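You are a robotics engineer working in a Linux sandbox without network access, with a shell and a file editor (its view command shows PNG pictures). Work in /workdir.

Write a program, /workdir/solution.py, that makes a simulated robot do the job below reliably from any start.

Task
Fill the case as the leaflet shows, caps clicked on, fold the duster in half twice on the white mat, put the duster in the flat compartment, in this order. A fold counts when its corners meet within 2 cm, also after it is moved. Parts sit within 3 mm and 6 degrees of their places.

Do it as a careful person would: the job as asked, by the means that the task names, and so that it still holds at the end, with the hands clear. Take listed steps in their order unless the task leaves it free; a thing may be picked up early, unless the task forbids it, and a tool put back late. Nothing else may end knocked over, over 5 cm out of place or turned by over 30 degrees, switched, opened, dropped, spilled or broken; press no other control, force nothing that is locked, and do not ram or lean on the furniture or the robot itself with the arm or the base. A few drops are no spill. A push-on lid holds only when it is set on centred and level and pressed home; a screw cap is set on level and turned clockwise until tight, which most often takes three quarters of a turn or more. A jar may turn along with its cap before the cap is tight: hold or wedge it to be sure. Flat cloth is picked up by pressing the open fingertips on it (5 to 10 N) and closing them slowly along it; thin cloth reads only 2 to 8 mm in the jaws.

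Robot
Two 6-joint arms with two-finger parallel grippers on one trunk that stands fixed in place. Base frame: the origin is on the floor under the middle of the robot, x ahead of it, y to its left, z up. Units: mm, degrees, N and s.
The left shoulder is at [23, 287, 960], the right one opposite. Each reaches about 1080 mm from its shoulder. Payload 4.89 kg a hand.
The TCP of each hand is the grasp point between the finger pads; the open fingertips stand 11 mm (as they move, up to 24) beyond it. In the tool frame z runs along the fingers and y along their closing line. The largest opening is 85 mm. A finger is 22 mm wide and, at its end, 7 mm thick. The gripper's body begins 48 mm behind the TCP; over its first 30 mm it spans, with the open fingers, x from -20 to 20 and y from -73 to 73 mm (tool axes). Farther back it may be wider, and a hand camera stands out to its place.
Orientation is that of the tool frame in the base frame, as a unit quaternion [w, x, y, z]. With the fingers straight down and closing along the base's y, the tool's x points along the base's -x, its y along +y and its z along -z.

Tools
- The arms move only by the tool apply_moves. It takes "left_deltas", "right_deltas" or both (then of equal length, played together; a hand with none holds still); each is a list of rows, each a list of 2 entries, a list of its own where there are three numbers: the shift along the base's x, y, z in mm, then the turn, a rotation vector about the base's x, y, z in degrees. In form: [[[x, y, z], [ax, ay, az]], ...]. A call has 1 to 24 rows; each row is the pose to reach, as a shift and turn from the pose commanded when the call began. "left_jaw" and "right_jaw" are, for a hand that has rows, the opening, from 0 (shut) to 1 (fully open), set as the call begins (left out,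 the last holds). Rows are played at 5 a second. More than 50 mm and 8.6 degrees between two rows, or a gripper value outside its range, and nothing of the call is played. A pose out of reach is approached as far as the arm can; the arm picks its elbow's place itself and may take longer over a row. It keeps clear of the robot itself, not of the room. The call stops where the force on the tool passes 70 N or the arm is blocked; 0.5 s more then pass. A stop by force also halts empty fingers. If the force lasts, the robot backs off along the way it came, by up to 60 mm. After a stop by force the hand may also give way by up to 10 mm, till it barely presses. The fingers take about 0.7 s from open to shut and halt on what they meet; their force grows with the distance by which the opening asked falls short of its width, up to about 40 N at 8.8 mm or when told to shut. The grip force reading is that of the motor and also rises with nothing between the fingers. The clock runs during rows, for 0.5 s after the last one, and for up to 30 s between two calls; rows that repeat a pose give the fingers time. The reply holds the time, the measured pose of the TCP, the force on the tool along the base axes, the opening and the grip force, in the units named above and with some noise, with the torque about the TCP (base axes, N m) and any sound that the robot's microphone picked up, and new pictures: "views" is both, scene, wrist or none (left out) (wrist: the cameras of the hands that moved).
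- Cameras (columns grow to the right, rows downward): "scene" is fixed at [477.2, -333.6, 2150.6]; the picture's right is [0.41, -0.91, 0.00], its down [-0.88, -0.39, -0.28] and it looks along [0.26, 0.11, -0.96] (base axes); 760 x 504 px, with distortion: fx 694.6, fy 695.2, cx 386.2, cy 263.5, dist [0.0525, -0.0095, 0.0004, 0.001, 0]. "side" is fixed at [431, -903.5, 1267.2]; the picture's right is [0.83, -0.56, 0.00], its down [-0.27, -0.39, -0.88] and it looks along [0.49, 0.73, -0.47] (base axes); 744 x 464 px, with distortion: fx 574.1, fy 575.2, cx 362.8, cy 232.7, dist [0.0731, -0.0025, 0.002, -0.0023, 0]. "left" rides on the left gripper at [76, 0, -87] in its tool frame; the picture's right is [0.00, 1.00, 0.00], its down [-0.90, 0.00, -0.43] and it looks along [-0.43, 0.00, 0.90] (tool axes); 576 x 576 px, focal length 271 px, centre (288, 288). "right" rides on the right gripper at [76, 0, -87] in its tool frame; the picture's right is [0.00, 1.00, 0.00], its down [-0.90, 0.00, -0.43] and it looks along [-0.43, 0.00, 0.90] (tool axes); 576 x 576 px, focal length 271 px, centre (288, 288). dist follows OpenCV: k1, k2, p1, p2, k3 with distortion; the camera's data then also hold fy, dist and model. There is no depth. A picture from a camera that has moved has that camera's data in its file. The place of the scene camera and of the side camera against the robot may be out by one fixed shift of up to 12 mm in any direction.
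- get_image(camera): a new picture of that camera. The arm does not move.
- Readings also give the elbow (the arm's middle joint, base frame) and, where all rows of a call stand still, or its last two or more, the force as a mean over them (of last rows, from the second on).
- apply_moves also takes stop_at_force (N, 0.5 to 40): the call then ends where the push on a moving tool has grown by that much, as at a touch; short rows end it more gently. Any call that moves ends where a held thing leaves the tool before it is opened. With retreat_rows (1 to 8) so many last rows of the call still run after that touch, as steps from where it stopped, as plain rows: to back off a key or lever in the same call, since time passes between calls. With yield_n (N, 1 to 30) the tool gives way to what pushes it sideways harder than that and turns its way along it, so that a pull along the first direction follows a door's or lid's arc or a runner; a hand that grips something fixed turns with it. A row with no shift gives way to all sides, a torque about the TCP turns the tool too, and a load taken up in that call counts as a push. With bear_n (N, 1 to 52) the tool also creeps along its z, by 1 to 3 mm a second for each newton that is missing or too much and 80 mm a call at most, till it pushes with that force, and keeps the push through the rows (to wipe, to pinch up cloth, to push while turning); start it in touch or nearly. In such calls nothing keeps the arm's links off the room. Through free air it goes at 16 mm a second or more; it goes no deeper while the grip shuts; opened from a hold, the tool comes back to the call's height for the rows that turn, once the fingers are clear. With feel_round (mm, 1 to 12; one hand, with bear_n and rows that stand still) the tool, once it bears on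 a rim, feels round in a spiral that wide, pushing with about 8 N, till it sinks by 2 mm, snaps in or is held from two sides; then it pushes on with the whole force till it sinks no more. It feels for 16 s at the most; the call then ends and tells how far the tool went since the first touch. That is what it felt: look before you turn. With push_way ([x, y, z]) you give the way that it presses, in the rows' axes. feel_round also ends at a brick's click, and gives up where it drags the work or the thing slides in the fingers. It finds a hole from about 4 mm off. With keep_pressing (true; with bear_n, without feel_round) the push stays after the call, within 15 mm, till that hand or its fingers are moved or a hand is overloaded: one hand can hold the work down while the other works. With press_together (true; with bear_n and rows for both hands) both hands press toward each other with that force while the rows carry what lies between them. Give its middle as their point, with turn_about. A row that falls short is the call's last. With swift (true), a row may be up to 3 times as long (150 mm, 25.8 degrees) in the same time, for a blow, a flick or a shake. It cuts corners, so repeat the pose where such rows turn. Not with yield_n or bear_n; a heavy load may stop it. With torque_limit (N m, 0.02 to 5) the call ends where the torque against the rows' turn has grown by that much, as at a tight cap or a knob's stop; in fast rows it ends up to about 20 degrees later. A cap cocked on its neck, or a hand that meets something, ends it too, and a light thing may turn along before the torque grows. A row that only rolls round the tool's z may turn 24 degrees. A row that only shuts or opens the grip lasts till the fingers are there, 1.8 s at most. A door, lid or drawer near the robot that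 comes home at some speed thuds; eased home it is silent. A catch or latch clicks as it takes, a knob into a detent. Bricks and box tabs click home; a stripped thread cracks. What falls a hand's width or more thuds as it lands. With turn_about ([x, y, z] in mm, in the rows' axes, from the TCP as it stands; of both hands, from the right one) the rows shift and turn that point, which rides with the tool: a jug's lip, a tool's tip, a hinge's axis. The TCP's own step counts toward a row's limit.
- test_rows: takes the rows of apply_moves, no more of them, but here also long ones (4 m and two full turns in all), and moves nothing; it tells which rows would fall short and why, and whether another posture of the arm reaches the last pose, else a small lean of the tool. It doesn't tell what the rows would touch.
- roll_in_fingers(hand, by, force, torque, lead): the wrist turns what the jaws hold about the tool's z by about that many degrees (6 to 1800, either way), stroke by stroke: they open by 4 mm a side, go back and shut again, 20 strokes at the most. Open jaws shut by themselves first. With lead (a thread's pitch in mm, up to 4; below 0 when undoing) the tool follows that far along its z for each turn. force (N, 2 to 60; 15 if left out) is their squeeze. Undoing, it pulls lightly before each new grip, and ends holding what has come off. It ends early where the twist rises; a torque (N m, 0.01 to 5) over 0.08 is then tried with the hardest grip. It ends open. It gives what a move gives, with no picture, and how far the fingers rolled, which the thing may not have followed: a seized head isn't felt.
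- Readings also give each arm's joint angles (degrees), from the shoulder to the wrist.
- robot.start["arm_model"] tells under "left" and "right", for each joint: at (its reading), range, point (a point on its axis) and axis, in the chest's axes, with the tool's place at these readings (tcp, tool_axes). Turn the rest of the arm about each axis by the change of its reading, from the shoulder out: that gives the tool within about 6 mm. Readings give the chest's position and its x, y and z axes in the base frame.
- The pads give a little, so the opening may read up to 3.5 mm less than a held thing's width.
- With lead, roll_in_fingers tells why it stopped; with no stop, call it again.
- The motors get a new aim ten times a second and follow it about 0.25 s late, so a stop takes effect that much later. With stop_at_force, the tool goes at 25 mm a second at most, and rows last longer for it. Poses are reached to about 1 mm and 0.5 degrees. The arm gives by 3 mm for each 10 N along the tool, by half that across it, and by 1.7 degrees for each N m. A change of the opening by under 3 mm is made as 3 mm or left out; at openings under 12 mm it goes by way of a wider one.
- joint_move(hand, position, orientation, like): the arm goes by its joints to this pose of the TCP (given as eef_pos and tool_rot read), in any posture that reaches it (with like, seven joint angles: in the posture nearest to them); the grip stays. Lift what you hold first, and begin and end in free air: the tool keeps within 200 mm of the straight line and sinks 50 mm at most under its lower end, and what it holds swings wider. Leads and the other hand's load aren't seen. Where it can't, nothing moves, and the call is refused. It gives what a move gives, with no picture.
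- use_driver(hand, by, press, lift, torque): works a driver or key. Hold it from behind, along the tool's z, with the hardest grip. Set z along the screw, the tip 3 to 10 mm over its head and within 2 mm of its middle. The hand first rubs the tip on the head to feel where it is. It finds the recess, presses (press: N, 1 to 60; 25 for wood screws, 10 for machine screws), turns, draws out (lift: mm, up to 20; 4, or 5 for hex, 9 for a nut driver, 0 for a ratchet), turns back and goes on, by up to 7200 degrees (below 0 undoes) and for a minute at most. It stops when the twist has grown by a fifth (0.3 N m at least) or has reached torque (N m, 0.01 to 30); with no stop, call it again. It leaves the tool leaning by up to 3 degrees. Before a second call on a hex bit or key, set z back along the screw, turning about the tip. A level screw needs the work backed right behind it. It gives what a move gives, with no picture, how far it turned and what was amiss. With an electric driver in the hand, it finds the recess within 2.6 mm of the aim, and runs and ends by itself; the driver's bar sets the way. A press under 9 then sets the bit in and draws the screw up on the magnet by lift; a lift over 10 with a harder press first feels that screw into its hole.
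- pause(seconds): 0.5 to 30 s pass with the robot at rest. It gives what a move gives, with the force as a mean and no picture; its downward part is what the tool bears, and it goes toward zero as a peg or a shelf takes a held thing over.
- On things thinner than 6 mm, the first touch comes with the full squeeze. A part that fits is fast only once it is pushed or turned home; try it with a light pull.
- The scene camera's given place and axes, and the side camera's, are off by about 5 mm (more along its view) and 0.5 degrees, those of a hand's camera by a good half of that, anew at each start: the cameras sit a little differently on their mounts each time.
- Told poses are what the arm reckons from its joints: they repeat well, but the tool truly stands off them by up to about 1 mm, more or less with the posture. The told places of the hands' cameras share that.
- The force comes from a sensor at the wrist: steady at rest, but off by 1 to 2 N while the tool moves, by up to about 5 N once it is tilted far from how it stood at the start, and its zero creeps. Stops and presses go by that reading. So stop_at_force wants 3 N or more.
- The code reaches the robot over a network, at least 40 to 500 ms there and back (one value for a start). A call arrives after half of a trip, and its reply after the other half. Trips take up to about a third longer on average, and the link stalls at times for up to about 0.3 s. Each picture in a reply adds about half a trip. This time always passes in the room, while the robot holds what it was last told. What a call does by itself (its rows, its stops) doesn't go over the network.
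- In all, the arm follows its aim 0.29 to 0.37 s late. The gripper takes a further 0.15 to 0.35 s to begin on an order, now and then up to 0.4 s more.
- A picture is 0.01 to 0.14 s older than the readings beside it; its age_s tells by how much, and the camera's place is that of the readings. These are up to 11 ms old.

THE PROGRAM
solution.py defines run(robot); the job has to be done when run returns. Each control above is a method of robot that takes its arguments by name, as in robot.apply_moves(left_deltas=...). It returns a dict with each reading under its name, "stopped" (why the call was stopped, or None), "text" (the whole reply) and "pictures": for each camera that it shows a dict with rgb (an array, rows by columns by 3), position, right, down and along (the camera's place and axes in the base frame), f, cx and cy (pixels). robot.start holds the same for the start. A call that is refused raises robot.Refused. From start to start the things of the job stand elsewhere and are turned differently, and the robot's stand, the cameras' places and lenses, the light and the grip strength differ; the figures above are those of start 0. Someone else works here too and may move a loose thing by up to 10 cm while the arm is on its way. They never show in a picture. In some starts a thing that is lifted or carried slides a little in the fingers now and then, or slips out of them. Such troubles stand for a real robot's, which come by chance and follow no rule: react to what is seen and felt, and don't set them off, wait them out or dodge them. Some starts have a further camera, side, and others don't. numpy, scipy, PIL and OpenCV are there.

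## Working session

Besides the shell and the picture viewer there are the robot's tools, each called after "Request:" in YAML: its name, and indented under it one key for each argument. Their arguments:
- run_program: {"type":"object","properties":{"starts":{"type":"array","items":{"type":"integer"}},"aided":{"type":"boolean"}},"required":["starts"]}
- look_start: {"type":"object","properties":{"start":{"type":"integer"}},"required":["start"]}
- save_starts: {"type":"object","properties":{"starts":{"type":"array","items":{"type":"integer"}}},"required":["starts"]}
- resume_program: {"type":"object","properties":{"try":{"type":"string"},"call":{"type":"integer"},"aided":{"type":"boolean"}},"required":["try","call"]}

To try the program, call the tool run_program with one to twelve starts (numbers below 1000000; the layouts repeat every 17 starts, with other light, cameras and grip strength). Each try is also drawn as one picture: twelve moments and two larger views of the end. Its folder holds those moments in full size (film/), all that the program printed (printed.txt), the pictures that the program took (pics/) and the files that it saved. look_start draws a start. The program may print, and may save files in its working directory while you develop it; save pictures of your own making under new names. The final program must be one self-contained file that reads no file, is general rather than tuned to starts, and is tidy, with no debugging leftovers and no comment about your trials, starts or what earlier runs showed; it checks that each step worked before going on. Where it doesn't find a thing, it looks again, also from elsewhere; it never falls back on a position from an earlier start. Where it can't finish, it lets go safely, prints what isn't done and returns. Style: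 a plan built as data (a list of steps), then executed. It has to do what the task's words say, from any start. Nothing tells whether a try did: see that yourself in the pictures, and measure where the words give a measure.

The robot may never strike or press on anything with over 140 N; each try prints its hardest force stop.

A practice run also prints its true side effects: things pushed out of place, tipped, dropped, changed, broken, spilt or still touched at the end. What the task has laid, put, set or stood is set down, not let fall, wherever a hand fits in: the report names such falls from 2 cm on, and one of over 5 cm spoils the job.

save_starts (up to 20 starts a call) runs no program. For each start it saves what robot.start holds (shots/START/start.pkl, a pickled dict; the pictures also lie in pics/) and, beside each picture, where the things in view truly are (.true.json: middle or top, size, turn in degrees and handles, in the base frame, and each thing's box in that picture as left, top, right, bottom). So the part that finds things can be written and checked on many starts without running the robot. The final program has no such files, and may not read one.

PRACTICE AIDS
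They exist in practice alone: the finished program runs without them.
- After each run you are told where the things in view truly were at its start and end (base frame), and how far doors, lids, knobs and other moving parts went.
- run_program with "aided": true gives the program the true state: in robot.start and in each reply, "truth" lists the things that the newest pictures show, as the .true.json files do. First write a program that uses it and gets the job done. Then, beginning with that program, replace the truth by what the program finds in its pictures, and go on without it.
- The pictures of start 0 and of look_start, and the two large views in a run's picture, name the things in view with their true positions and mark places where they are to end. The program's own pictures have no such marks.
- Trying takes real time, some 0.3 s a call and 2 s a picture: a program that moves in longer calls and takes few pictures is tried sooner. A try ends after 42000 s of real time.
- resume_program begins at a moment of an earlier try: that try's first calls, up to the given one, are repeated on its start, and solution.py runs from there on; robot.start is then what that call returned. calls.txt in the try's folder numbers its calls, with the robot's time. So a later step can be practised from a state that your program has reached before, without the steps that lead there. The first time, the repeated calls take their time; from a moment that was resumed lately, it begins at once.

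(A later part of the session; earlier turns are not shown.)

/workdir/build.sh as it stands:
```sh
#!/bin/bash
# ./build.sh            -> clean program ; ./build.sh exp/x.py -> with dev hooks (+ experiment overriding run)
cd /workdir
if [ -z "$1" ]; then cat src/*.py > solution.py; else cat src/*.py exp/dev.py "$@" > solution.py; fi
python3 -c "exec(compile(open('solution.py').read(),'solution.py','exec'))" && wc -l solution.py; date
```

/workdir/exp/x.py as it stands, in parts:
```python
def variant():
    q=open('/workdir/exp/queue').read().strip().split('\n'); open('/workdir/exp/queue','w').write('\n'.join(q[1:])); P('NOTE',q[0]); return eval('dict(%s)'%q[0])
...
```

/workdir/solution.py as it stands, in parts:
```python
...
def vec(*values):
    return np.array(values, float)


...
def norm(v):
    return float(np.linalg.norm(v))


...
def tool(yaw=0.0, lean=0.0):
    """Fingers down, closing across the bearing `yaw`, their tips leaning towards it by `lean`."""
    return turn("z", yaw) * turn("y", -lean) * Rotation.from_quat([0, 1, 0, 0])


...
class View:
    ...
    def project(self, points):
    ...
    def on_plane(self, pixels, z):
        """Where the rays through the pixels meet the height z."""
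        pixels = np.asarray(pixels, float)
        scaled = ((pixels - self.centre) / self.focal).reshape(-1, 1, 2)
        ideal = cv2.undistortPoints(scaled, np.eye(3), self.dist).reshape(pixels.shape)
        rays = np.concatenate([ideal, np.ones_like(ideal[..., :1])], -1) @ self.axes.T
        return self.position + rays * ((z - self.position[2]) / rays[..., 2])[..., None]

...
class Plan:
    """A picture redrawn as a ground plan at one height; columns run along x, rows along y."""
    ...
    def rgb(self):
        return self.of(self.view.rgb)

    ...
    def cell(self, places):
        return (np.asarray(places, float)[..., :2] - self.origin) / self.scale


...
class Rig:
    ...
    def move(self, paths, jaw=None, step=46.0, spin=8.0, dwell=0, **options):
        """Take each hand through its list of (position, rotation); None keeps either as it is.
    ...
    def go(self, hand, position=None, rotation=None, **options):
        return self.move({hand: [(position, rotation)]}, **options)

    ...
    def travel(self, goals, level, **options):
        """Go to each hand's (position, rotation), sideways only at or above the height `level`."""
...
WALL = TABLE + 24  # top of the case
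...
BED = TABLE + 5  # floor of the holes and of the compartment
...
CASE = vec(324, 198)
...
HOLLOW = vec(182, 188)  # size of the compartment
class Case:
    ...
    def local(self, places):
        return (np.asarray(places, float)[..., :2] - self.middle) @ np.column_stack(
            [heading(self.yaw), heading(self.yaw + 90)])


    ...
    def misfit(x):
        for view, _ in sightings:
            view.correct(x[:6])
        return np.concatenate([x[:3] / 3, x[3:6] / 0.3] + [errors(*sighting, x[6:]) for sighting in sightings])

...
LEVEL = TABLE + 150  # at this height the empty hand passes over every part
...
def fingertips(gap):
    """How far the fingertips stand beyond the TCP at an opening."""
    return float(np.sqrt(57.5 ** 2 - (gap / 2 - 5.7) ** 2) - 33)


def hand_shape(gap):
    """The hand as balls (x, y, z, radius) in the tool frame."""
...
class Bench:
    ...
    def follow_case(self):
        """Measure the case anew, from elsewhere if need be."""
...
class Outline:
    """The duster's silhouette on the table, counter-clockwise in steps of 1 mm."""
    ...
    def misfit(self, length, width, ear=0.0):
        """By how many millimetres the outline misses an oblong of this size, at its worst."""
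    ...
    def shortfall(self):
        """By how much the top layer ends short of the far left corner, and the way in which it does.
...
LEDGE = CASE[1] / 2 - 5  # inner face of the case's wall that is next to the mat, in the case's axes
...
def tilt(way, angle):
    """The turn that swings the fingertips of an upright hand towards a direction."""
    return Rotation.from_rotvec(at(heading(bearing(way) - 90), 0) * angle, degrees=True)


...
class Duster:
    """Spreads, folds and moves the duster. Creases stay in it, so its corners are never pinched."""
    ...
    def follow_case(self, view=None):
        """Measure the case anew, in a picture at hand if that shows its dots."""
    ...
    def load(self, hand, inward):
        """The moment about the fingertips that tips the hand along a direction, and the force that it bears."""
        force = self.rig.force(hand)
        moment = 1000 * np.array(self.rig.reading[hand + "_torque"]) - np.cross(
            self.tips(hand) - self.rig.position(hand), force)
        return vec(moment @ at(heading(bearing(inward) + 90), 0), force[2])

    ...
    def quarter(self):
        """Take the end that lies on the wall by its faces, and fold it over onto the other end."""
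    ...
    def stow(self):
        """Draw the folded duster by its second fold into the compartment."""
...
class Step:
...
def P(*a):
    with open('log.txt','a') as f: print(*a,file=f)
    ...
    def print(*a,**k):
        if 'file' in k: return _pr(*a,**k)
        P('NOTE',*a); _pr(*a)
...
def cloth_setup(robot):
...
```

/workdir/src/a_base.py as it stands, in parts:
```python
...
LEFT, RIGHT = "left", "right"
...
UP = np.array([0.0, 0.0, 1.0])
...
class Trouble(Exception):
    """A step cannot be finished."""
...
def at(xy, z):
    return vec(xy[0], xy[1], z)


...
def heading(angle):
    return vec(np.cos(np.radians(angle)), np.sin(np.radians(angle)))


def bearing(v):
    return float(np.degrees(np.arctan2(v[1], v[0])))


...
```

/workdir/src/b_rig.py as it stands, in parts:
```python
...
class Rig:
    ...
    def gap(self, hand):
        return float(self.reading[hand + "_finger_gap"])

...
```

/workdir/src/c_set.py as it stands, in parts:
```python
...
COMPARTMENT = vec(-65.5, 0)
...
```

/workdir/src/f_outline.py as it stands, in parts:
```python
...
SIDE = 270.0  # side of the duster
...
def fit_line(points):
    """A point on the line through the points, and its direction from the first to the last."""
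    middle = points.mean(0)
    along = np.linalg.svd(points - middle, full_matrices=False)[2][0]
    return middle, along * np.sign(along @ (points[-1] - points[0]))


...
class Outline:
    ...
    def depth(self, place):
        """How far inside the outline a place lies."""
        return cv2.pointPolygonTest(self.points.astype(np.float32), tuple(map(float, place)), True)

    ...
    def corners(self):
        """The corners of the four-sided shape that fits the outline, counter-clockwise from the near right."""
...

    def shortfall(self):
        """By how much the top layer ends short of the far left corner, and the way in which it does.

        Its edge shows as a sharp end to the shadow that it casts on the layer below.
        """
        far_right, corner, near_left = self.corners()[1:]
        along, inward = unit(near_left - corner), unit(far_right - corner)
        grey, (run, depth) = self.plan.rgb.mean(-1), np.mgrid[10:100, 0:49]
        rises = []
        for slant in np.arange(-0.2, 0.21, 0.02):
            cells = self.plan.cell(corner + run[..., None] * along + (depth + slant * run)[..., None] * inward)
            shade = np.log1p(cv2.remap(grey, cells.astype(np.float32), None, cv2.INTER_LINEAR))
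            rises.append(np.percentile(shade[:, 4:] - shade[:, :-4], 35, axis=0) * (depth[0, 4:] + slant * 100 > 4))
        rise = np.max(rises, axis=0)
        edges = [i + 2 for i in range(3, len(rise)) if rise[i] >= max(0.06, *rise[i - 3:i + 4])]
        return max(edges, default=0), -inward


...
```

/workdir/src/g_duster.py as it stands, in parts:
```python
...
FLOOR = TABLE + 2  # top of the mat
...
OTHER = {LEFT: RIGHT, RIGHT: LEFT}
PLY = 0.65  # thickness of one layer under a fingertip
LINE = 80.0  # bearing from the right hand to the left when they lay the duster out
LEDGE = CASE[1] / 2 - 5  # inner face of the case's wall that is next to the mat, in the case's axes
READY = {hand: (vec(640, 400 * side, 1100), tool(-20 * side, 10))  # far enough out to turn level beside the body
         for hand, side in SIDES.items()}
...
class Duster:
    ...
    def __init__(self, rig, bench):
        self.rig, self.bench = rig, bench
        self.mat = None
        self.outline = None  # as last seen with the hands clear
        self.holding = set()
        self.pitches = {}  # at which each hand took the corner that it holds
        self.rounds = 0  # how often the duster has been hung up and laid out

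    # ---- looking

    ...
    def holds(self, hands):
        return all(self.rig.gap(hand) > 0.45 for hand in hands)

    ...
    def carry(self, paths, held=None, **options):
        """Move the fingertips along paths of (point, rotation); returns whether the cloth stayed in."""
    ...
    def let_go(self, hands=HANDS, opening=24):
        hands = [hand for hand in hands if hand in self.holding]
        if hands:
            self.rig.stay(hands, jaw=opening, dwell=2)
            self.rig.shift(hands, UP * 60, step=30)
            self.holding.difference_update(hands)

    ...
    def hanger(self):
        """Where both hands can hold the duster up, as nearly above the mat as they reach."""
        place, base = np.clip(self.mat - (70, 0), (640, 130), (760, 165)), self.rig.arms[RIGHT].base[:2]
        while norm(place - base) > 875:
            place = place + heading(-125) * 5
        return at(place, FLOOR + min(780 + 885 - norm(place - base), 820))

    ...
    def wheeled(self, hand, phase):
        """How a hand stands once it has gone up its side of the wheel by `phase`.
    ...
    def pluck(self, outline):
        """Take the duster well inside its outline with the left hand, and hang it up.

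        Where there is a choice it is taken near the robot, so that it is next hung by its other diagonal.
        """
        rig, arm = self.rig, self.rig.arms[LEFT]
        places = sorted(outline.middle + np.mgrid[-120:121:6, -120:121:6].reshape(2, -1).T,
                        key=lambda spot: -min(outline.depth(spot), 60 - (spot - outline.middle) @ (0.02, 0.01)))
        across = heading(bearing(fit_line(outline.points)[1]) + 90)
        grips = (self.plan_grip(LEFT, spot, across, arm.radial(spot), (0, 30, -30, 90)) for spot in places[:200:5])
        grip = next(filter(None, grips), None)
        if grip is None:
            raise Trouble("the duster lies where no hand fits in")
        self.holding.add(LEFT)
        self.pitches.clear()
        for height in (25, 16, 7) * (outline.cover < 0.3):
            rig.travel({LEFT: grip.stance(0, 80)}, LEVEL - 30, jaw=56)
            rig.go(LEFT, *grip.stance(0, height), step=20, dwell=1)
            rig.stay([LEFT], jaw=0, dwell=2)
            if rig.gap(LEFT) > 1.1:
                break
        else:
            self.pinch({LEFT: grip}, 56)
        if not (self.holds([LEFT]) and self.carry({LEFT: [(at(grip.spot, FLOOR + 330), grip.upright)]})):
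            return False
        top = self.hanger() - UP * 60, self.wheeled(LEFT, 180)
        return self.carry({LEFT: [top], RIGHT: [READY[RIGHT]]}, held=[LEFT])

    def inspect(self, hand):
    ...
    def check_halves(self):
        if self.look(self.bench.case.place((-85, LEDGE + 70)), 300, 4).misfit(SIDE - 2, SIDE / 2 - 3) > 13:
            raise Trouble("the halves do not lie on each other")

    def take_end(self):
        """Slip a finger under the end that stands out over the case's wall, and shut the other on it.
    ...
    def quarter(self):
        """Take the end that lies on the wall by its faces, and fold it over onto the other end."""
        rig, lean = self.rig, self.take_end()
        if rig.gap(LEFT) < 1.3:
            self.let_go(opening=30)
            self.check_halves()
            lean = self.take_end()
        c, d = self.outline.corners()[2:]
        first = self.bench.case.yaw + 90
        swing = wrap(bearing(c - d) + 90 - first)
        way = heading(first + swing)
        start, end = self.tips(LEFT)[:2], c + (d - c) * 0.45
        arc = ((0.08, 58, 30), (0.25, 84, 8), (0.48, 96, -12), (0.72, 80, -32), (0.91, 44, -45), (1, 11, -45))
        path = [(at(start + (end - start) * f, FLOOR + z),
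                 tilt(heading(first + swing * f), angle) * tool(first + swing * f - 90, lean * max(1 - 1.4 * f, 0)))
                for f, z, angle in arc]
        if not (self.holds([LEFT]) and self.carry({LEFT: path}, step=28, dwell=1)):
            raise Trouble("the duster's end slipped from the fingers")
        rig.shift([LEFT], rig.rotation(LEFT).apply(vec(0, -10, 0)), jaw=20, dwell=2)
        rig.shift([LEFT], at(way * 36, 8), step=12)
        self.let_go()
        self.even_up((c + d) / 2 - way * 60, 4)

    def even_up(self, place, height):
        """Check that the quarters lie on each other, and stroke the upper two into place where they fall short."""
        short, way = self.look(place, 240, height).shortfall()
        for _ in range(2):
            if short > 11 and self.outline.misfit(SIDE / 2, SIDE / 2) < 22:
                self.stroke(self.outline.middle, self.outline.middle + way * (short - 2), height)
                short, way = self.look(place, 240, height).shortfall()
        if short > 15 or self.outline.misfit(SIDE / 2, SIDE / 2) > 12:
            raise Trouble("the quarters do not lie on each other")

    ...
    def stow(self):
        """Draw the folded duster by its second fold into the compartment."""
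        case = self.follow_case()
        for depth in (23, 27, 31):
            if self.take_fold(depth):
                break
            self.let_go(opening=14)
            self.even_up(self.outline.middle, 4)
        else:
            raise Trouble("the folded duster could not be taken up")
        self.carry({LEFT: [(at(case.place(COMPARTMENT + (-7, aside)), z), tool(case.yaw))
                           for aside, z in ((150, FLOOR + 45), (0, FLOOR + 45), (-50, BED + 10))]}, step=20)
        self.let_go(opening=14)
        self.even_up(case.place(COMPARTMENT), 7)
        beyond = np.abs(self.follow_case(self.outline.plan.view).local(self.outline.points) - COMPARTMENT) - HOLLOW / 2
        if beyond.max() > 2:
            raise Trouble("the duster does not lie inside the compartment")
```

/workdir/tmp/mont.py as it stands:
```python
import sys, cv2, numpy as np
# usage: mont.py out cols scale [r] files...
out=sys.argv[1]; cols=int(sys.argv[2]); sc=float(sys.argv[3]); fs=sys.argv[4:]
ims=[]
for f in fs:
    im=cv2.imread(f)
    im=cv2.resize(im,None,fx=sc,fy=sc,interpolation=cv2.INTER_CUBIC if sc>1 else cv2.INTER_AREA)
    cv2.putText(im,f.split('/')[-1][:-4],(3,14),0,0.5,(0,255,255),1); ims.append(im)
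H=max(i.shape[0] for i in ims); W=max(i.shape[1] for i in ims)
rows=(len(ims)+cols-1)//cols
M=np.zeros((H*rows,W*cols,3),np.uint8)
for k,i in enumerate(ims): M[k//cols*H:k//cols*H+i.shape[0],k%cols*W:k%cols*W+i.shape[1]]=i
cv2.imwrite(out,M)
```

View /workdir/tmp/m.png

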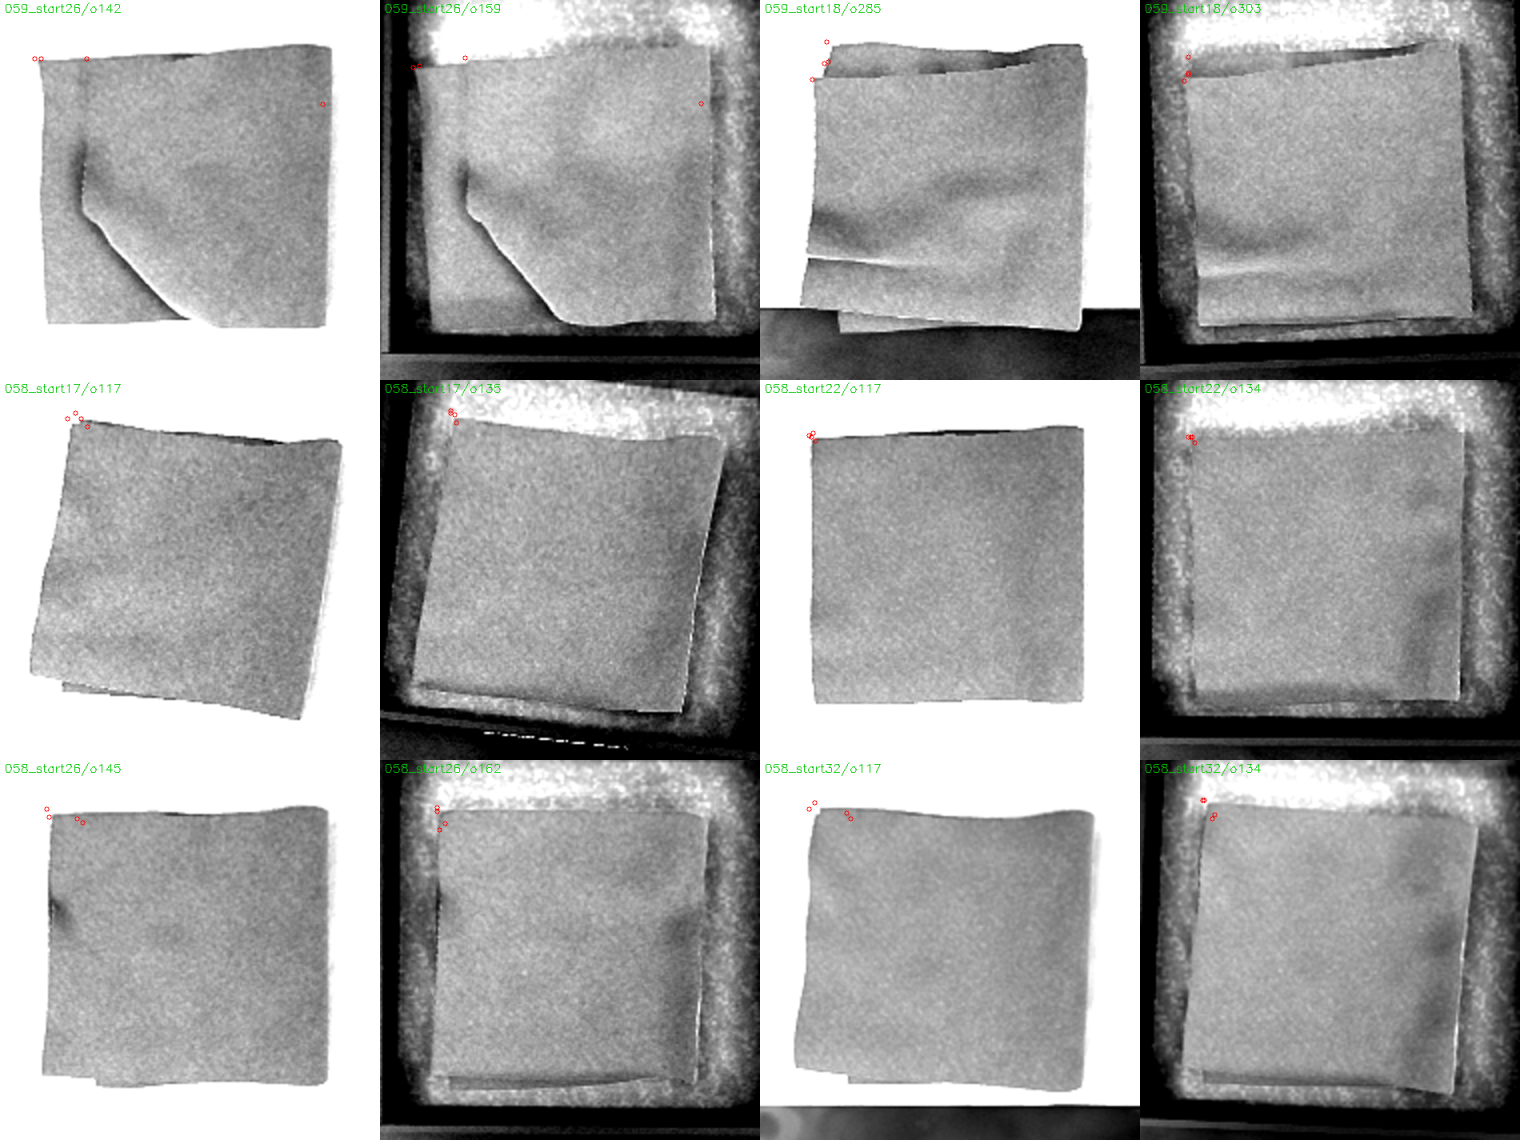

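```bash
cd /workdir && cat > tmp/ridge.py <<'EOF'
import sys,glob,pickle,numpy as np,itertools
exec(open('/workdir/solution.py').read().split('# ================================================================ dev')[0])
class Pl:
    def __init__(s,d): s.rgb=d['rgb'].astype(np.float32); s.seen=d['seen']; s.origin=d['origin']; s.scale=d['scale']
    place=Plan.place; cell=Plan.cell
def ridge(o,margin,thr):
    shade=np.log1p(cv2.GaussianBlur(o.plan.rgb.mean(-1),(0,0),1.0))
    slope=np.hypot(*np.gradient(shade))
    inner=cv2.erode(cv2.fillPoly(np.zeros(shade.shape,np.uint8),[o.plan.cell(o.points).astype(np.int32)],1),np.ones((2*margin+1,)*2))
    return int((inner*(slope>thr)).sum())
for f in sorted(glob.glob('/workdir/runs/05[3-9]*/o*.pkl')):
    d=pickle.load(open(f,'rb'))
    try: o=Outline(Pl(d))
    except Trouble: continue
    if not (0.235<o.cover<0.33 and o.misfit(135,135)<25 or 0.46<o.cover<0.53 and o.misfit(268,132)<14): continue
    C=d['true']; D=sorted(round(norm(a-b)) for a,b in itertools.combinations(C,2))
    print(f[14:],'%.2f'%o.cover,'true',D[-1] if o.cover<0.4 else D[1],'short',o.shortfall()[0] if o.cover<.4 else '',[ridge(o,m,t) for m in (20,28) for t in (0.03,0.045,0.06)])
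EOF
python3 tmp/ridge.py
```

```text
053_start0/o096.pkl 0.48 true 11 short  [0, 0, 0, 0, 0, 0]
054_start0/o008.pkl 0.49 true 15 short  [0, 0, 0, 0, 0, 0]
054_start0/o029.pkl 0.25 true 19 short 9 [8, 0, 0, 0, 0, 0]
055_start0/o008.pkl 0.49 true 11 short  [0, 0, 0, 0, 0, 0]
055_start0/o022.pkl 0.25 true 9 short 0 [0, 0, 0, 0, 0, 0]
055_start0/o047.pkl 0.25 true 16 short 5 [0, 0, 0, 0, 0, 0]
056_start8/o330.pkl 0.49 true 31 short  [6, 0, 0, 4, 0, 0]
056_start8/o343.pkl 0.49 true 27 short  [11, 0, 0, 8, 0, 0]
056_start8/o359.pkl 0.25 true 27 short 13 [38, 1, 0, 0, 0, 0]
056_start8/o376.pkl 0.25 true 15 short 0 [0, 0, 0, 0, 0, 0]
057_start17/o100.pkl 0.50 true 10 short  [16, 0, 0, 12, 0, 0]
057_start17/o116.pkl 0.25 true 15 short 0 [18, 0, 0, 10, 0, 0]
057_start17/o133.pkl 0.25 true 24 short 17 [3, 0, 0, 3, 0, 0]
057_start20/o111.pkl 0.50 true 11 short  [0, 0, 0, 0, 0, 0]
057_start20/o127.pkl 0.25 true 14 short 0 [0, 0, 0, 0, 0, 0]
057_start20/o145.pkl 0.26 true 20 short 19 [16, 5, 2, 0, 0, 0]
057_start21/o128.pkl 0.50 true 61 short  [37, 0, 0, 4, 0, 0]
057_start26/o125.pkl 0.49 true 5 short  [2, 0, 0, 2, 0, 0]
057_start28/o113.pkl 0.50 true 1 short  [0, 0, 0, 0, 0, 0]
057_start28/o129.pkl 0.25 true 9 short 5 [0, 0, 0, 0, 0, 0]
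057_start28/o147.pkl 0.27 true 26 short 22 [268, 210, 139, 0, 0, 0]
058_start17/o100.pkl 0.50 true 8 short  [19, 0, 0, 11, 0, 0]
058_start17/o117.pkl 0.25 true 11 short 0 [13, 0, 0, 9, 0, 0]
058_start17/o135.pkl 0.25 true 7 short 0 [2, 0, 0, 2, 0, 0]
058_start22/o100.pkl 0.50 true 4 short  [3, 0, 0, 1, 0, 0]
058_start22/o117.pkl 0.25 true 4 short 0 [0, 0, 0, 0, 0, 0]
058_start22/o134.pkl 0.25 true 4 short 0 [0, 0, 0, 0, 0, 0]
058_start26/o128.pkl 0.49 true 4 short  [0, 0, 0, 0, 0, 0]
058_start26/o145.pkl 0.26 true 19 short 0 [0, 0, 0, 0, 0, 0]
058_start26/o162.pkl 0.25 true 11 short 0 [3, 0, 0, 3, 0, 0]
058_start32/o100.pkl 0.50 true 7 short  [0, 0, 0, 0, 0, 0]
058_start32/o117.pkl 0.26 true 22 short 0 [0, 0, 0, 0, 0, 0]
058_start32/o134.pkl 0.26 true 10 short 0 [0, 0, 0, 0, 0, 0]
059_start18/o143.pkl 0.50 true 9 short  [3, 0, 0, 2, 0, 0]
059_start18/o268.pkl 0.48 true 30 short  [5, 0, 0, 5, 0, 0]
059_start18/o285.pkl 0.26 true 22 short 0 [162, 73, 45, 38, 7, 0]
059_start18/o303.pkl 0.26 true 15 short 0 [68, 3, 0, 22, 0, 0]
059_start26/o125.pkl 0.49 true 10 short  [9, 0, 0, 7, 0, 0]
059_start26/o142.pkl 0.26 true 146 short 0 [351, 237, 150, 119, 83, 61]
059_start26/o159.pkl 0.27 true 145 short 0 [392, 260, 135, 134, 99, 61]
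```

```bash
cd /workdir && cat >> tmp/ridge.py <<'EOF'
print()
for f in sorted(glob.glob('/workdir/runs/05[3-9]*/o*.pkl')):
    d=pickle.load(open(f,'rb'))
    try: o=Outline(Pl(d))
    except Trouble: continue
    C=d['true']
    if C is None: continue
    D=sorted(round(norm(a-b)) for a,b in itertools.combinations(C,2))
    q=o.corners()
    if 0.235<o.cover<0.33 and o.misfit(135,135)<25: print(f[14:],'Q true',D[-1],'mis %.1f'%o.misfit(135,135),'short',o.shortfall()[0],[round(norm(q[i]-q[i-1])) for i in (1,2,3,0)],[round(o.depth(c)) for c in q],(C-at(q[2],742)).round().astype(int).tolist())
    if 0.46<o.cover<0.53 and o.misfit(268,132)<14: print(f[14:],'   H true',D[:2],'mis %.1f'%o.misfit(268,132),[round(norm(q[i]-q[i-1])) for i in (1,2,3,0)],[round(o.depth(c)) for c in q])
EOF
python3 tmp/ridge.py | sed -n '/^$/,$p' | sed 's/, /,/g'
```

```text
053_start0/o096.pkl    H true [9,11] mis 8.6 [138,259,128,260] [3,1,1,0]
054_start0/o008.pkl    H true [8,15] mis 3.2 [134,265,130,271] [-1,2,0,0]
054_start0/o029.pkl Q true 19 mis 4.8 short 9 [137,137,130,134] [-4,-3,0,-2] [[-2,-4,3],[-1,-16,2],[5,2,3],[2,-5,1]]
055_start0/o008.pkl    H true [9,11] mis 3.2 [134,269,130,271] [-1,0,0,0]
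055_start0/o022.pkl Q true 9 mis 6.2 short 0 [138,132,131,138] [-3,-2,0,-6] [[3,-2,3],[4,-4,3],[4,4,3],[2,-5,1]]
055_start0/o047.pkl Q true 16 mis 4.6 short 5 [135,135,140,133] [-2,-1,-5,-3] [[3,-8,5],[1,-12,5],[0,4,8],[-3,2,4]]
056_start8/o330.pkl    H true [5,31] mis 9.9 [142,259,128,266] [1,-5,0,-1]
056_start8/o343.pkl    H true [4,27] mis 8.2 [140,263,130,264] [-1,-3,-1,-3]
056_start8/o359.pkl Q true 27 mis 4.5 short 13 [138,135,132,136] [-2,-2,-5,0] [[3,-8,2],[-2,5,5],[-13,0,21],[1,-12,1]]
056_start8/o376.pkl Q true 15 mis 2.8 short 0 [136,136,132,135] [-1,-2,0,-1] [[3,-4,5],[2,1,8],[-2,-2,19],[0,-5,4]]
057_start17/o100.pkl    H true [5,10] mis 4.4 [136,271,131,270] [-1,1,-1,0]
057_start17/o116.pkl Q true 15 mis 7.2 short 0 [136,132,131,137] [-2,-2,0,-7] [[4,5,3],[-2,-9,4],[1,-2,5],[3,2,1]]
057_start17/o133.pkl Q true 24 mis 5.4 short 17 [134,140,138,134] [-1,-1,-3,-4] [[2,3,5],[2,-21,5],[3,-17,6],[-1,3,4]]
057_start20/o111.pkl    H true [5,11] mis 7.0 [139,270,128,269] [0,0,-2,1]
057_start20/o127.pkl Q true 14 mis 4.3 short 0 [134,132,137,135] [-1,0,-4,-4] [[1,-1,3],[4,-8,3],[-3,4,2],[-4,-1,1]]
057_start20/o145.pkl Q true 20 mis 6.3 short 19 [135,141,133,141] [0,-2,-3,-1] [[2,-18,6],[2,-19,5],[1,1,5],[0,1,4]]
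057_start21/o128.pkl    H true [20,61] mis 11.7 [139,266,133,275] [-5,-12,-3,2]
057_start26/o125.pkl    H true [2,5] mis 4.9 [137,263,130,268] [-1,-2,-4,0]
057_start28/o113.pkl    H true [1,1] mis 9.4 [140,260,129,277] [-1,0,0,-1]
057_start28/o129.pkl Q true 9 mis 3.9 short 5 [137,134,131,135] [-2,-2,-2,-1] [[3,2,2],[2,-6,2],[2,-5,3],[2,3,1]]
057_start28/o147.pkl Q true 26 mis 11.3 short 22 [136,146,135,143] [1,-3,-4,-2] [[-2,1,5],[4,-24,5],[4,-24,6],[-1,1,4]]
058_start17/o100.pkl    H true [5,8] mis 3.0 [135,270,132,269] [0,-1,-2,1]
058_start17/o117.pkl Q true 11 mis 5.9 short 0 [136,134,133,141] [-2,-1,-2,-6] [[1,-3,2],[4,0,3],[1,4,2],[-3,-6,1]]
058_start17/o135.pkl Q true 7 mis 5.1 short 0 [139,135,135,136] [-2,-1,0,-5] [[4,0,5],[6,2,6],[5,2,6],[0,-1,4]]
058_start22/o100.pkl    H true [4,4] mis 7.6 [140,271,130,264] [1,1,-3,1]
058_start22/o117.pkl Q true 4 mis 2.6 short 0 [136,135,133,136] [-1,-2,-2,-3] [[2,0,1],[1,2,2],[0,1,3],[-2,-1,1]]
058_start22/o134.pkl Q true 4 mis 3.1 short 0 [134,137,135,132] [-1,-2,-2,-3] [[1,-1,4],[1,1,5],[1,0,6],[-2,-2,4]]
058_start26/o128.pkl    H true [4,4] mis 7.9 [140,268,128,264] [0,1,-2,-1]
058_start26/o145.pkl Q true 19 mis 6.1 short 0 [136,138,134,141] [-2,-1,-2,-4] [[-2,-12,2],[3,3,1],[-1,2,2],[-4,-15,1]]
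058_start26/o162.pkl Q true 11 mis 9.5 short 0 [133,134,142,132] [0,-4,-3,-9] [[-7,-4,4],[1,0,4],[-1,0,5],[-10,-1,4]]
058_start32/o100.pkl    H true [4,7] mis 7.4 [139,271,127,267] [0,-1,-2,0]
058_start32/o117.pkl Q true 22 mis 8.4 short 0 [136,139,133,143] [-3,0,-3,-4] [[-2,-16,2],[3,0,1],[0,3,1],[-5,-18,1]]
058_start32/o134.pkl Q true 10 mis 8.1 short 0 [136,136,140,135] [0,-4,-3,-8] [[-6,-5,4],[1,1,4],[1,0,5],[-8,-4,4]]
059_start18/o143.pkl    H true [3,9] mis 6.4 [138,271,132,269] [1,0,-4,0]
059_start18/o268.pkl    H true [2,30] mis 9.3 [133,263,134,271] [-9,-2,-5,0]
059_start18/o285.pkl Q true 22 mis 11.3 short 0 [137,132,142,139] [-1,-2,-6,-11] [[-17,4,9],[-8,-4,1],[-9,-2,1],[2,-3,1]]
059_start18/o303.pkl Q true 15 mis 8.0 short 0 [135,136,143,137] [0,-3,-4,-8] [[-12,1,14],[-8,-1,4],[-9,-1,5],[0,-1,6]]
059_start26/o125.pkl    H true [6,10] mis 6.6 [139,267,129,264] [0,1,-1,0]
059_start26/o142.pkl Q true 146 mis 10.4 short 0 [142,145,129,140] [-2,-3,1,-2] [[2,3,6],[-21,-141,11],[2,-23,3],[2,0,1]]
059_start26/o159.pkl Q true 145 mis 11.2 short 0 [139,146,131,142] [-1,-4,0,-2] [[-1,2,9],[-19,-142,13],[4,-24,6],[0,-1,4]]
```

```bash
cd /workdir && python3 - <<'EOF'
p='src/g_duster.py'; s=open(p).read()
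def rep(a,b):
    global s
    assert s.count(a)==1,(s.count(a),a)
    s=s.replace(a,b)
rep("if rig.gap(LEFT) < 1.3:\n            self.let_go(opening=30)\n            self.check_halves()\n            lean = self.take_end()\n",
    "if rig.gap(LEFT) < BOTH_PLIES:\n            self.let_go(opening=30)\n            self.check_halves()\n            lean = self.take_end()\n        if rig.gap(LEFT) < BOTH_PLIES:\n            raise Trouble(\"not both layers of its end came into the jaws\")\n")
rep("if not (self.holds([LEFT]) and self.carry({LEFT: path}, step=28, dwell=1)):","if not self.carry({LEFT: path}, step=28, dwell=1):")
rep("PLY = 0.65  # thickness of one layer under a fingertip\n","PLY = 0.65  # thickness of one layer under a fingertip\nBOTH_PLIES = 1.8  # least opening that the jaws read with two layers in them\n")
rep("        self.rounds = 0  # how often the duster has been hung up and laid out\n","        self.rounds = 0  # how often the duster has been hung up and laid out\n        self.blanks = 0  # how often in a row the hand has come up empty from it\n")
rep("60 - (spot - outline.middle) @ (0.02, 0.01)))","depth - (spot - outline.middle) @ (0.02, 0.01)))")
rep("        rig, arm = self.rig, self.rig.arms[LEFT]\n        places = sorted(","        rig, arm, depth = self.rig, self.rig.arms[LEFT], 60 + 15 * self.blanks\n        places = sorted(")
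rep("across = heading(bearing(fit_line(outline.points)[1]) + 90)","across = heading(bearing(fit_line(outline.points)[1]) + 90 + 60 * self.blanks)")
rep('''        if not (self.holds([LEFT]) and self.carry({LEFT: [(at(grip.spot, FLOOR + 330), grip.upright)]})):
            return False
        top = self.hanger() - UP * 60, self.wheeled(LEFT, 180)
        return self.carry({LEFT: [top], RIGHT: [READY[RIGHT]]}, held=[LEFT])
''','''        lifted = self.holds([LEFT]) and self.carry({LEFT: [(at(grip.spot, FLOOR + 330), grip.upright)]})
        self.blanks = 0 if lifted else self.blanks + 1
        top = self.hanger() - UP * 60, self.wheeled(LEFT, 180)
        return lifted and self.carry({LEFT: [top], RIGHT: [READY[RIGHT]]}, held=[LEFT])
''')
rep("def even_up(self, place, height):","def even_up(self, place, height, tolerance):")
rep("if short > 15 or self.outline.misfit(SIDE / 2, SIDE / 2) > 12:","if short > 15 or self.outline.misfit(SIDE / 2, SIDE / 2) > tolerance or self.outline.rumpled():")
rep("self.even_up((c + d) / 2 - way * 60, 4)","self.even_up((c + d) / 2 - way * 60, 4, 10.5)")
rep("self.even_up(self.outline.middle, 4)","self.even_up(self.outline.middle, 4, 12)")
rep("self.even_up(case.place(COMPARTMENT), 7)","self.even_up(case.place(COMPARTMENT), 7, 12)")
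open(p,'w').write(s)
p='src/f_outline.py'; s=open(p).read()
rep('''    def shortfall(self):''','''    def rumpled(self):
        """Whether an edge or a sharp crease runs across the inner part."""
        shade = np.log1p(cv2.GaussianBlur(self.plan.rgb.mean(-1), (0, 0), 1.0))
        inside = cv2.fillPoly(np.zeros(shade.shape, np.uint8), [self.plan.cell(self.points).astype(np.int32)], 1)
        return (cv2.erode(inside, np.ones((57, 57))) * (np.hypot(*np.gradient(shade)) > 0.045)).sum() > 35

    def shortfall(self):''')
open(p,'w').write(s)
EOF
grep -h "fit_mount" runs/059_start26/log.txt runs/059_start18/log.txt | cut -c1-200; sed -n '/^#12[2-5]/p' runs/059_start26/log.txt | cut -c1-120;  sed -n '/^#14[0-3]/p' runs/059_start18/log.txt | cut -c1-120; sed -n '120,127p' runs/059_start26/calls.txt | cut -c1-100; cat exp/x_q.py | head -40; ls exp
```

```text
  >> fit_mount (array([-0.93,  0.49, -4.2 , -0.1 ,  0.1 , -0.08]), array([ 777.4, -106.4,   -0.4]), 0.3, [3, 3, 3, 3])
  >> fit_mount (array([ 1.42, -0.68,  1.3 , -0.01, -0.11, -0.06]), array([740.2, 200. ,  -0.1]), 0.36, [71, 62, 76])
  >> fit_mount (array([ 1.81,  0.25, -6.89, -0.12, -0.02,  0.05]), array([678.9, -10.5,   2.5]), 0.47, [3, 3, 3, 3])
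  >> fit_mount (array([ 1.78, -3.13,  0.62, -0.  ,  0.37,  0.11]), array([689.9, 299.5,  -0.1]), 0.31, [71, 64, 76])
#122 t=250 r=2466 halve/let_go  l[637.  217.4 772.2] F[ 0 -1  0] g23.9/0 r[635.2  -9.6 794.2] F[0 0 0] g23.9/0 [[759,235
#123 t=251 r=2473 halve/let_go  l[636.8 217.2 831.8] F[-1  0  0] g23.9/0 r[635.2  -9.4 853.8] F[0 0 0] g23.9/0 [[759,235
#124 t=256 r=2483 check_halves/look  l[738.7  57.4 953.5] F[-1  0  0] g85.3/0 r[ 299.7 -679.5 1080.3] F[0 1 0] g85.3/0 [
#125 t=256 r=2484 check_halves/look get_image [[759,235,748],[761,-32,764],[755,-37,758],[759,232,743]] 0.51 z768 
#140 t=301 r=2923 halve/let_go  l[521.2 305.5 772.3] F[0 0 0] g24.1/0 r[530.3  79.8 793.7] F[ 0 -1  0] g24.1/0 [[643,331
#141 t=302 r=2934 halve/let_go  l[520.9 305.4 831.5] F[0 0 0] g24.1/0 r[531.   80.1 853.1] F[ 0  0 -1] g24.1/0 [[643,331
#142 t=308 r=2946 check_halves/look  l[631.3 149.2 953.5] F[-1  1  0] g85.3/0 r[ 299.  -680.4 1080.5] F[0 0 0] g85.3/0 [
#143 t=308 r=2947 check_halves/look get_image [[643,331,744],[657,65,773],[653,60,766],[642,328,743]] 0.50 z773 
120 244.9 s apply_moves
121 247.8 s apply_moves
122 249.8 s apply_moves
123 251.0 s apply_moves
124 255.8 s apply_moves
125 255.9 s get_image
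126 257.8 s apply_moves
127 257.9 s get_image
def shoot(rig,tag,cams=(LEFT,)):
    for c in cams:
        v=rig.view(c); im=v.rgb[:,:,::-1].copy(); im=np.clip(im*(250/np.percentile(im,97)),0,255).astype(np.uint8)
        if c==LEFT: im=im[140:460,130:450]
        cv2.putText(im,tag,(5,40),0,0.6,(0,0,255),1); cv2.imwrite('o%03d%s.png'%(DEV['n'],c[0]),cv2.resize(im,(580,580)))
def watch(rig,names):
    mv=Rig.move
    def m(s,*a,**k):
        r=mv(s,*a,**k); fr=[f.name for f in traceback.extract_stack()]
        if any(n in fr for n in names) and 'look' not in fr and 'travel' not in fr and 'let_go' not in fr: shoot(rig,fr[-2])
        return r
    Rig.move=m
def run1(robot):
    rig,b,d=setup(robot); rig.mounts[LEFT]=np.array([1.85,1.39,3.58,0.14,-0.19,-0.09]); b.case=Case((880.2,-168.3),-6.3)
    globals().update(variant()); d.holding={LEFT,RIGHT}; case=b.case
    d.lay_halves(case.place((-135,LEDGE-OVERHANG+261.7/2)),case.yaw+90,220.7,WALL-FLOOR); d.let_go()
    d.look(case.place((-85, LEDGE + 70)), 300, 4).misfit(SIDE, SIDE / 2 - 2)
    watch(rig,['stow'])
    if d.quarter() or d.outline.cover<0.3: d.stow()
dev.py
e1.py
e2.py
e3.py
e4.py
lib0.py
lib1.py
lib2.py
old2_f_outline.py
old2_g_duster.py
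old3_f_outline.py
old3_g_duster.py
old4_g_duster.py
old5_g_duster.py
old6_g_duster.py
old7_g_duster.py
old_f_outline.py
old_g_duster.py
queue
x.py
x_air.py
x_bad.py
x_case1.py
x_case2.py
x_cloth.py
x_crease.py
x_ear.py
x_flip.py
x_fold.py
x_fold1.py
x_full.py
x_mid.py
x_move.py
x_nudge.py
x_page.py
x_pinch.py
x_q.py
x_reach.py
x_rel.py
x_scoop.py
x_spread.py
x_tent.py
```

```bash
cd /workdir && cat > exp/x_end.py <<'EOF'

def shoot(rig,tag):
    v=rig.view(LEFT); im=v.rgb[:,:,::-1].copy(); im=np.clip(im*(250/np.percentile(im,97)),0,255).astype(np.uint8)
    im=cv2.resize(im[200:440,168:408],(480,480)); cv2.putText(im,tag,(5,40),0,0.6,(0,0,255),1); cv2.imwrite('p%03d.png'%DEV['n'],im)
def take_end(self):
    rig, view = self.rig, self.outline.plan.view
    a, b = self.outline.corners()[:2]
    case, rim = self.follow_case(view), view.on_plane(view.project(at(b + (a - b) * 0.45, FLOOR + 4)), WALL)
    (along, across), slant, low = case.local(rim), tilt(heading(case.yaw + 90), V['slant']), BED + 6.5
    P('NOTE overhang %.1f'%(LEDGE-across),V)
    def pose(before, z, gap=V['gap']):
        rotation = slant * tool(case.yaw, lean)
        edge = at(case.place((along, LEDGE - before)), z) + slant.apply(UP) * 11 * np.sin(np.radians(lean))
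        return edge + rotation.apply(vec(0, gap / 2, -fingertips(gap))), rotation
    outside = LEDGE - across + 10; lean=0
    rig.travel({LEFT: pose(outside, low + 30)}, LEVEL - 30, jaw=V['gap'])
    rig.move({LEFT: [pose(outside, low + 8), pose(outside, low)]}, step=12, dwell=1); shoot(rig,'outside')
    for st in V['st']:
        rig.go(LEFT, *pose(*st), jaw=st[2], step=V.get('step',46) if st[2] else 46, dwell=1 if st[2] else 3); shoot(rig,str(st))
    self.holding.add(LEFT)
    P('  >> take_end lean 0 L%.1f/%.0f'%(rig.gap(LEFT),rig.reading['left_gripper_force']))
    if rig.gap(LEFT)<1.8 or V.get('stop'): raise Trouble('stop')
    return lean
Duster.take_end=take_end
def run(robot):
    global V
    rig,b,d=cloth_setup(robot); DEV['cloth']=2
    V=eval(open('/workdir/exp/variant.txt').read())
    rig.mounts[LEFT]=np.array([1.42,-0.68,1.3,-0.01,-0.11,-0.06] if d.mat[0]>700 else [1.78,-3.13,0.62,0,0.37,0.11])
    try:
        d.check_halves()
        if V.get('short'):
            tk=Duster.take_end
            def t2(s):
                r=tk(s); c=s.outline.corners; way=heading(s.bench.case.yaw+90); s.outline.corners=lambda: c()-way*V['short']; return r
            Duster.take_end=t2
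        d.quarter()
        if V.get('stow'): d.stow()
    except Trouble as e: print(e)
EOF
echo "dict(slant=55,gap=44,st=[(13,751.5,44),(3.5,765.5,0)],step=7)" > exp/variant.txt
./build.sh exp/x_end.py
python3 - <<'EOF'
exec(open('/workdir/solution.py').read().split('# =======')[0])
case=Case((0,0),0)
for S in (45,55):
  for lean in (0,22,38):
    for before,z,gap in ((31,751.5,44),(13,751.5,44),(3.5,765.5,0)):
        slant=tilt(heading(90),S); rot=slant*tool(0,lean)
        edge=at(case.place((-75,LEDGE-before)),z)+slant.apply(UP)*11*np.sin(np.radians(lean))
        p=edge+rot.apply(vec(0,gap/2,-fingertips(gap))); sh=hand_shape(gap); B=p+rot.apply(sh[:,:3])
        loc=B[:,:2]; outside=np.linalg.norm(np.maximum(np.abs(loc)-CASE/2,0),axis=1); inside=np.maximum(HOLLOW/2-np.abs(loc-COMPARTMENT),0).min(1)
        c=np.hypot(outside+inside,np.maximum(B[:,2]-WALL,0))-sh[:,3]
        print(S,lean,gap,'floor %.1f'%(B[:,2]-sh[:,3]-BED).min(),'floor(back) %.1f'%(B[:,2]-sh[:,3]-BED)[sh[:,2]<-10].min(),'walls(back) %.1f'%c[sh[:,2]<-10].min())
EOF
```

```text
1887 solution.py
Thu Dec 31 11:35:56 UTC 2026
45 0 44 floor 2.6 floor(back) 16.9 walls(back) 45.2
45 0 44 floor 2.6 floor(back) 16.9 walls(back) 36.3
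45 0 0 floor 16.6 floor(back) 30.9 walls(back) 31.9
45 22 44 floor 3.3 floor(back) 15.1 walls(back) 35.9
45 22 44 floor 3.3 floor(back) 15.1 walls(back) 35.5
45 22 0 floor 17.3 floor(back) 29.1 walls(back) 30.9
45 38 44 floor 3.5 floor(back) 10.5 walls(back) 13.9
45 38 44 floor 3.5 floor(back) 10.5 walls(back) 13.9
45 38 0 floor 17.5 floor(back) 22.2 walls(back) 12.6
55 0 44 floor 1.9 floor(back) 7.3 walls(back) 47.4
55 0 44 floor 1.9 floor(back) 7.3 walls(back) 38.7
55 0 0 floor 15.9 floor(back) 15.9 walls(back) 32.2
55 22 44 floor 2.4 floor(back) 5.8 walls(back) 30.9
55 22 44 floor 2.4 floor(back) 5.8 walls(back) 30.9
55 22 0 floor 12.7 floor(back) 12.7 walls(back) 29.7
55 38 44 floor 2.1 floor(back) 2.1 walls(back) 9.7
55 38 44 floor 2.1 floor(back) 2.1 walls(back) 9.7
55 38 0 floor 5.7 floor(back) 5.7 walls(back) 8.4
```

Request:
resume_program:
  try: "059_start26"
  call: 124
  aided: true

```text
start 26: the program ran to its end; ended at 267 s after 11 calls; force stops 0; side effects: none; picture: runs/060_start26/film.png
truly, at the start (base frame, mm): eyepiece case middle [778.0, -107.0, 752.0], turned -90.0 degrees; red eyepiece middle [643.0, -353.0, 771.0], turned -162.0 degrees; yellow eyepiece middle [746.0, -294.0, 771.0], turned 19.0 degrees; blue eyepiece middle [684.0, -515.0, 771.0], turned -82.0 degrees; brass extender tube middle [712.0, -406.0, 779.0], turned 133.0 degrees; lens fluid bottle middle [645.0, -262.0, 780.0], turned 43.0 degrees; orange dust blower middle [842.0, -304.0, 791.0], turned 114.0 degrees; white eye cap middle [853.0, -410.0, 747.0], turned -128.0 degrees; white eye cap middle [747.0, -527.0, 747.0], turned -79.0 degrees; white eye cap middle [827.0, -480.0, 747.0], turned 3.0 degrees; green tube cap middle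 [572.0, -299.0, 747.0], turned -48.0 degrees; teal bottle cap middle [585.0, -396.0, 747.0], turned -65.0 degrees; duster middle [761.0, 246.0, 763.0], its own corners [[758.0, 330.0, 743.0], [792.0, 251.0, 743.0], [798.0, 130.0, 743.0], [719.0, 229.0, 742.0]], 19% lying open; white mat top [740.0, 200.0, 742.0], turned -90.0 degrees; flat compartment top [712.0, -107.0, 745.0], turned -90.0 degrees
truly, at the end (base frame, mm): eyepiece case middle [778.0, -107.0, 752.0], turned -90.0 degrees; red eyepiece middle [643.0, -353.0, 771.0], turned -162.0 degrees; yellow eyepiece middle [746.0, -294.0, 771.0], turned 19.0 degrees; blue eyepiece middle [684.0, -515.0, 771.0], turned -82.0 degrees; brass extender tube middle [712.0, -406.0, 779.0], turned 133.0 degrees; lens fluid bottle middle [645.0, -262.0, 780.0], turned 43.0 degrees; orange dust blower middle [842.0, -304.0, 791.0], turned 114.0 degrees; white eye cap middle [853.0, -410.0, 747.0], turned -128.0 degrees; white eye cap middle [747.0, -527.0, 747.0], turned -79.0 degrees; white eye cap middle [827.0, -480.0, 747.0], turned 3.0 degrees; green tube cap middle [572.0, -299.0, 747.0], turned -48.0 degrees; teal bottle cap middle [585.0, -396.0, 747.0], turned -65.0 degrees; duster middle [696.0, 97.0, 747.0], its own corners [[759.0, 235.0, 748.0], [761.0, -32.0, 765.0], [755.0, -36.0, 758.0], [759.0, 232.0, 743.0]], 51% lying open; white mat top [740.0, 200.0, 742.0], turned -90.0 degrees; flat compartment top [712.0, -107.0, 745.0], turned -90.0 degrees; eyepiece leaflet middle [1084.0, -104.0, 873.0], turned -96.0 degrees
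stop
```

```bash
cd /workdir && ls -dt runs/* | head -2 && R=$(ls -dt runs/* | head -1) && cat $R/log.txt | sed 's/ t=[0-9]* r=[0-9]*//' | grep -v "get_image" | cut -c1-200 | head -50; python3 tmp/mont.py tmp/m.png 4 0.8 $R/p*.png $R/o*.png
```

```text
runs/060_start26
runs/059_start18
#1 check_halves/look  l[737.9  57.1 953.5] F[0 0 0] g85.3/0 r[ 300.8 -679.8 1079.5] F[0 1 0] g85.3/0 [[759,235,748],[761,-32,764],[755,-37,758],[759,232,743]] 0.51 z768 
OUTLINE o002 cover 0.492 whole True ear 14 
  QUAD sides [139, 267, 129, 265] gaps [1, 1, 2, 0] TRUE d [6, 10, 265, 267, 269, 272] [[-1,5,6],[0,5,22],[-6,0,16],[-1,2,1]]
  >> misfit 6.5
===== quarter []
#3 take_end/follow_case  l[ 790.4 -106.7  928.2] F[0 0 0] g85.3/0 r[ 299.8 -680.2 1079.9] F[0 1 0] g85.3/0 [[759,235,748],[761,-32,764],[755,-37,758],[759,232,743]] 0.51 z768 
  >> follow_case (array([ 776.8, -107. ]), -0.4)
NOTE overhang 18.4 {'slant': 55, 'gap': 44, 'st': [(13, 751.5, 44), (3.5, 765.5, 0)], 'step': 7}
#5 quarter/take_end  l[695.4 -45.8 836.7] F[ 1 -1  2] g44.0/0 [[759,235,748],[761,-32,764],[755,-37,758],[759,232,743]] 0.51 z768 left hand out of reach, approached as far as the arm can: row 9 (row 9
#6 quarter/take_end  l[694.2 -43.  824.6] F[ 1 -1  2] g44.0/0 [[759,235,748],[761,-32,764],[755,-37,758],[759,232,743]] 0.51 z768 left hand out of reach, approached as far as the arm can: row 2 (row 2
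#8 quarter/take_end  l[694.1 -32.9 793.8] F[ 0 -1  2] g44.0/0 [[759,235,748],[761,-32,764],[755,-37,758],[759,232,743]] 0.51 z768 left hand out of reach, approached as far as the arm can: row 6 (row 6
#10 quarter/take_end  l[693.8 -32.8 790. ] F[ 0 -1  2] g0.0/19 [[759,235,748],[761,-32,765],[755,-36,758],[759,232,743]] 0.51 z768 left hand out of reach, approached as far as the arm can: row 1 (row 
  >> take_end lean 0 L0.0/19
NOTE stop
```

```bash
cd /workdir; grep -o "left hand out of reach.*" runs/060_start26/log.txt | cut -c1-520
```

```text
left hand out of reach, approached as far as the arm can: row 9 (row 9: joint 3 at its end (1 is at the shoulder); short by 24.0 mm and 5.0 degrees)
left hand out of reach, approached as far as the arm can: row 2 (row 2: joint 3 at its end (1 is at the shoulder); short by 12.0 mm and 2.0 degrees)
left hand out of reach, approached as far as the arm can: row 6 (row 6: joint 3 at its end (1 is at the shoulder); short by 6.0 mm and 1.0 degrees)
left hand out of reach, approached as far as the arm can: row 1 (row 1: joint 3 at its end (1 is at the shoulder); short by 11.0 mm and 2.0 degrees)
```

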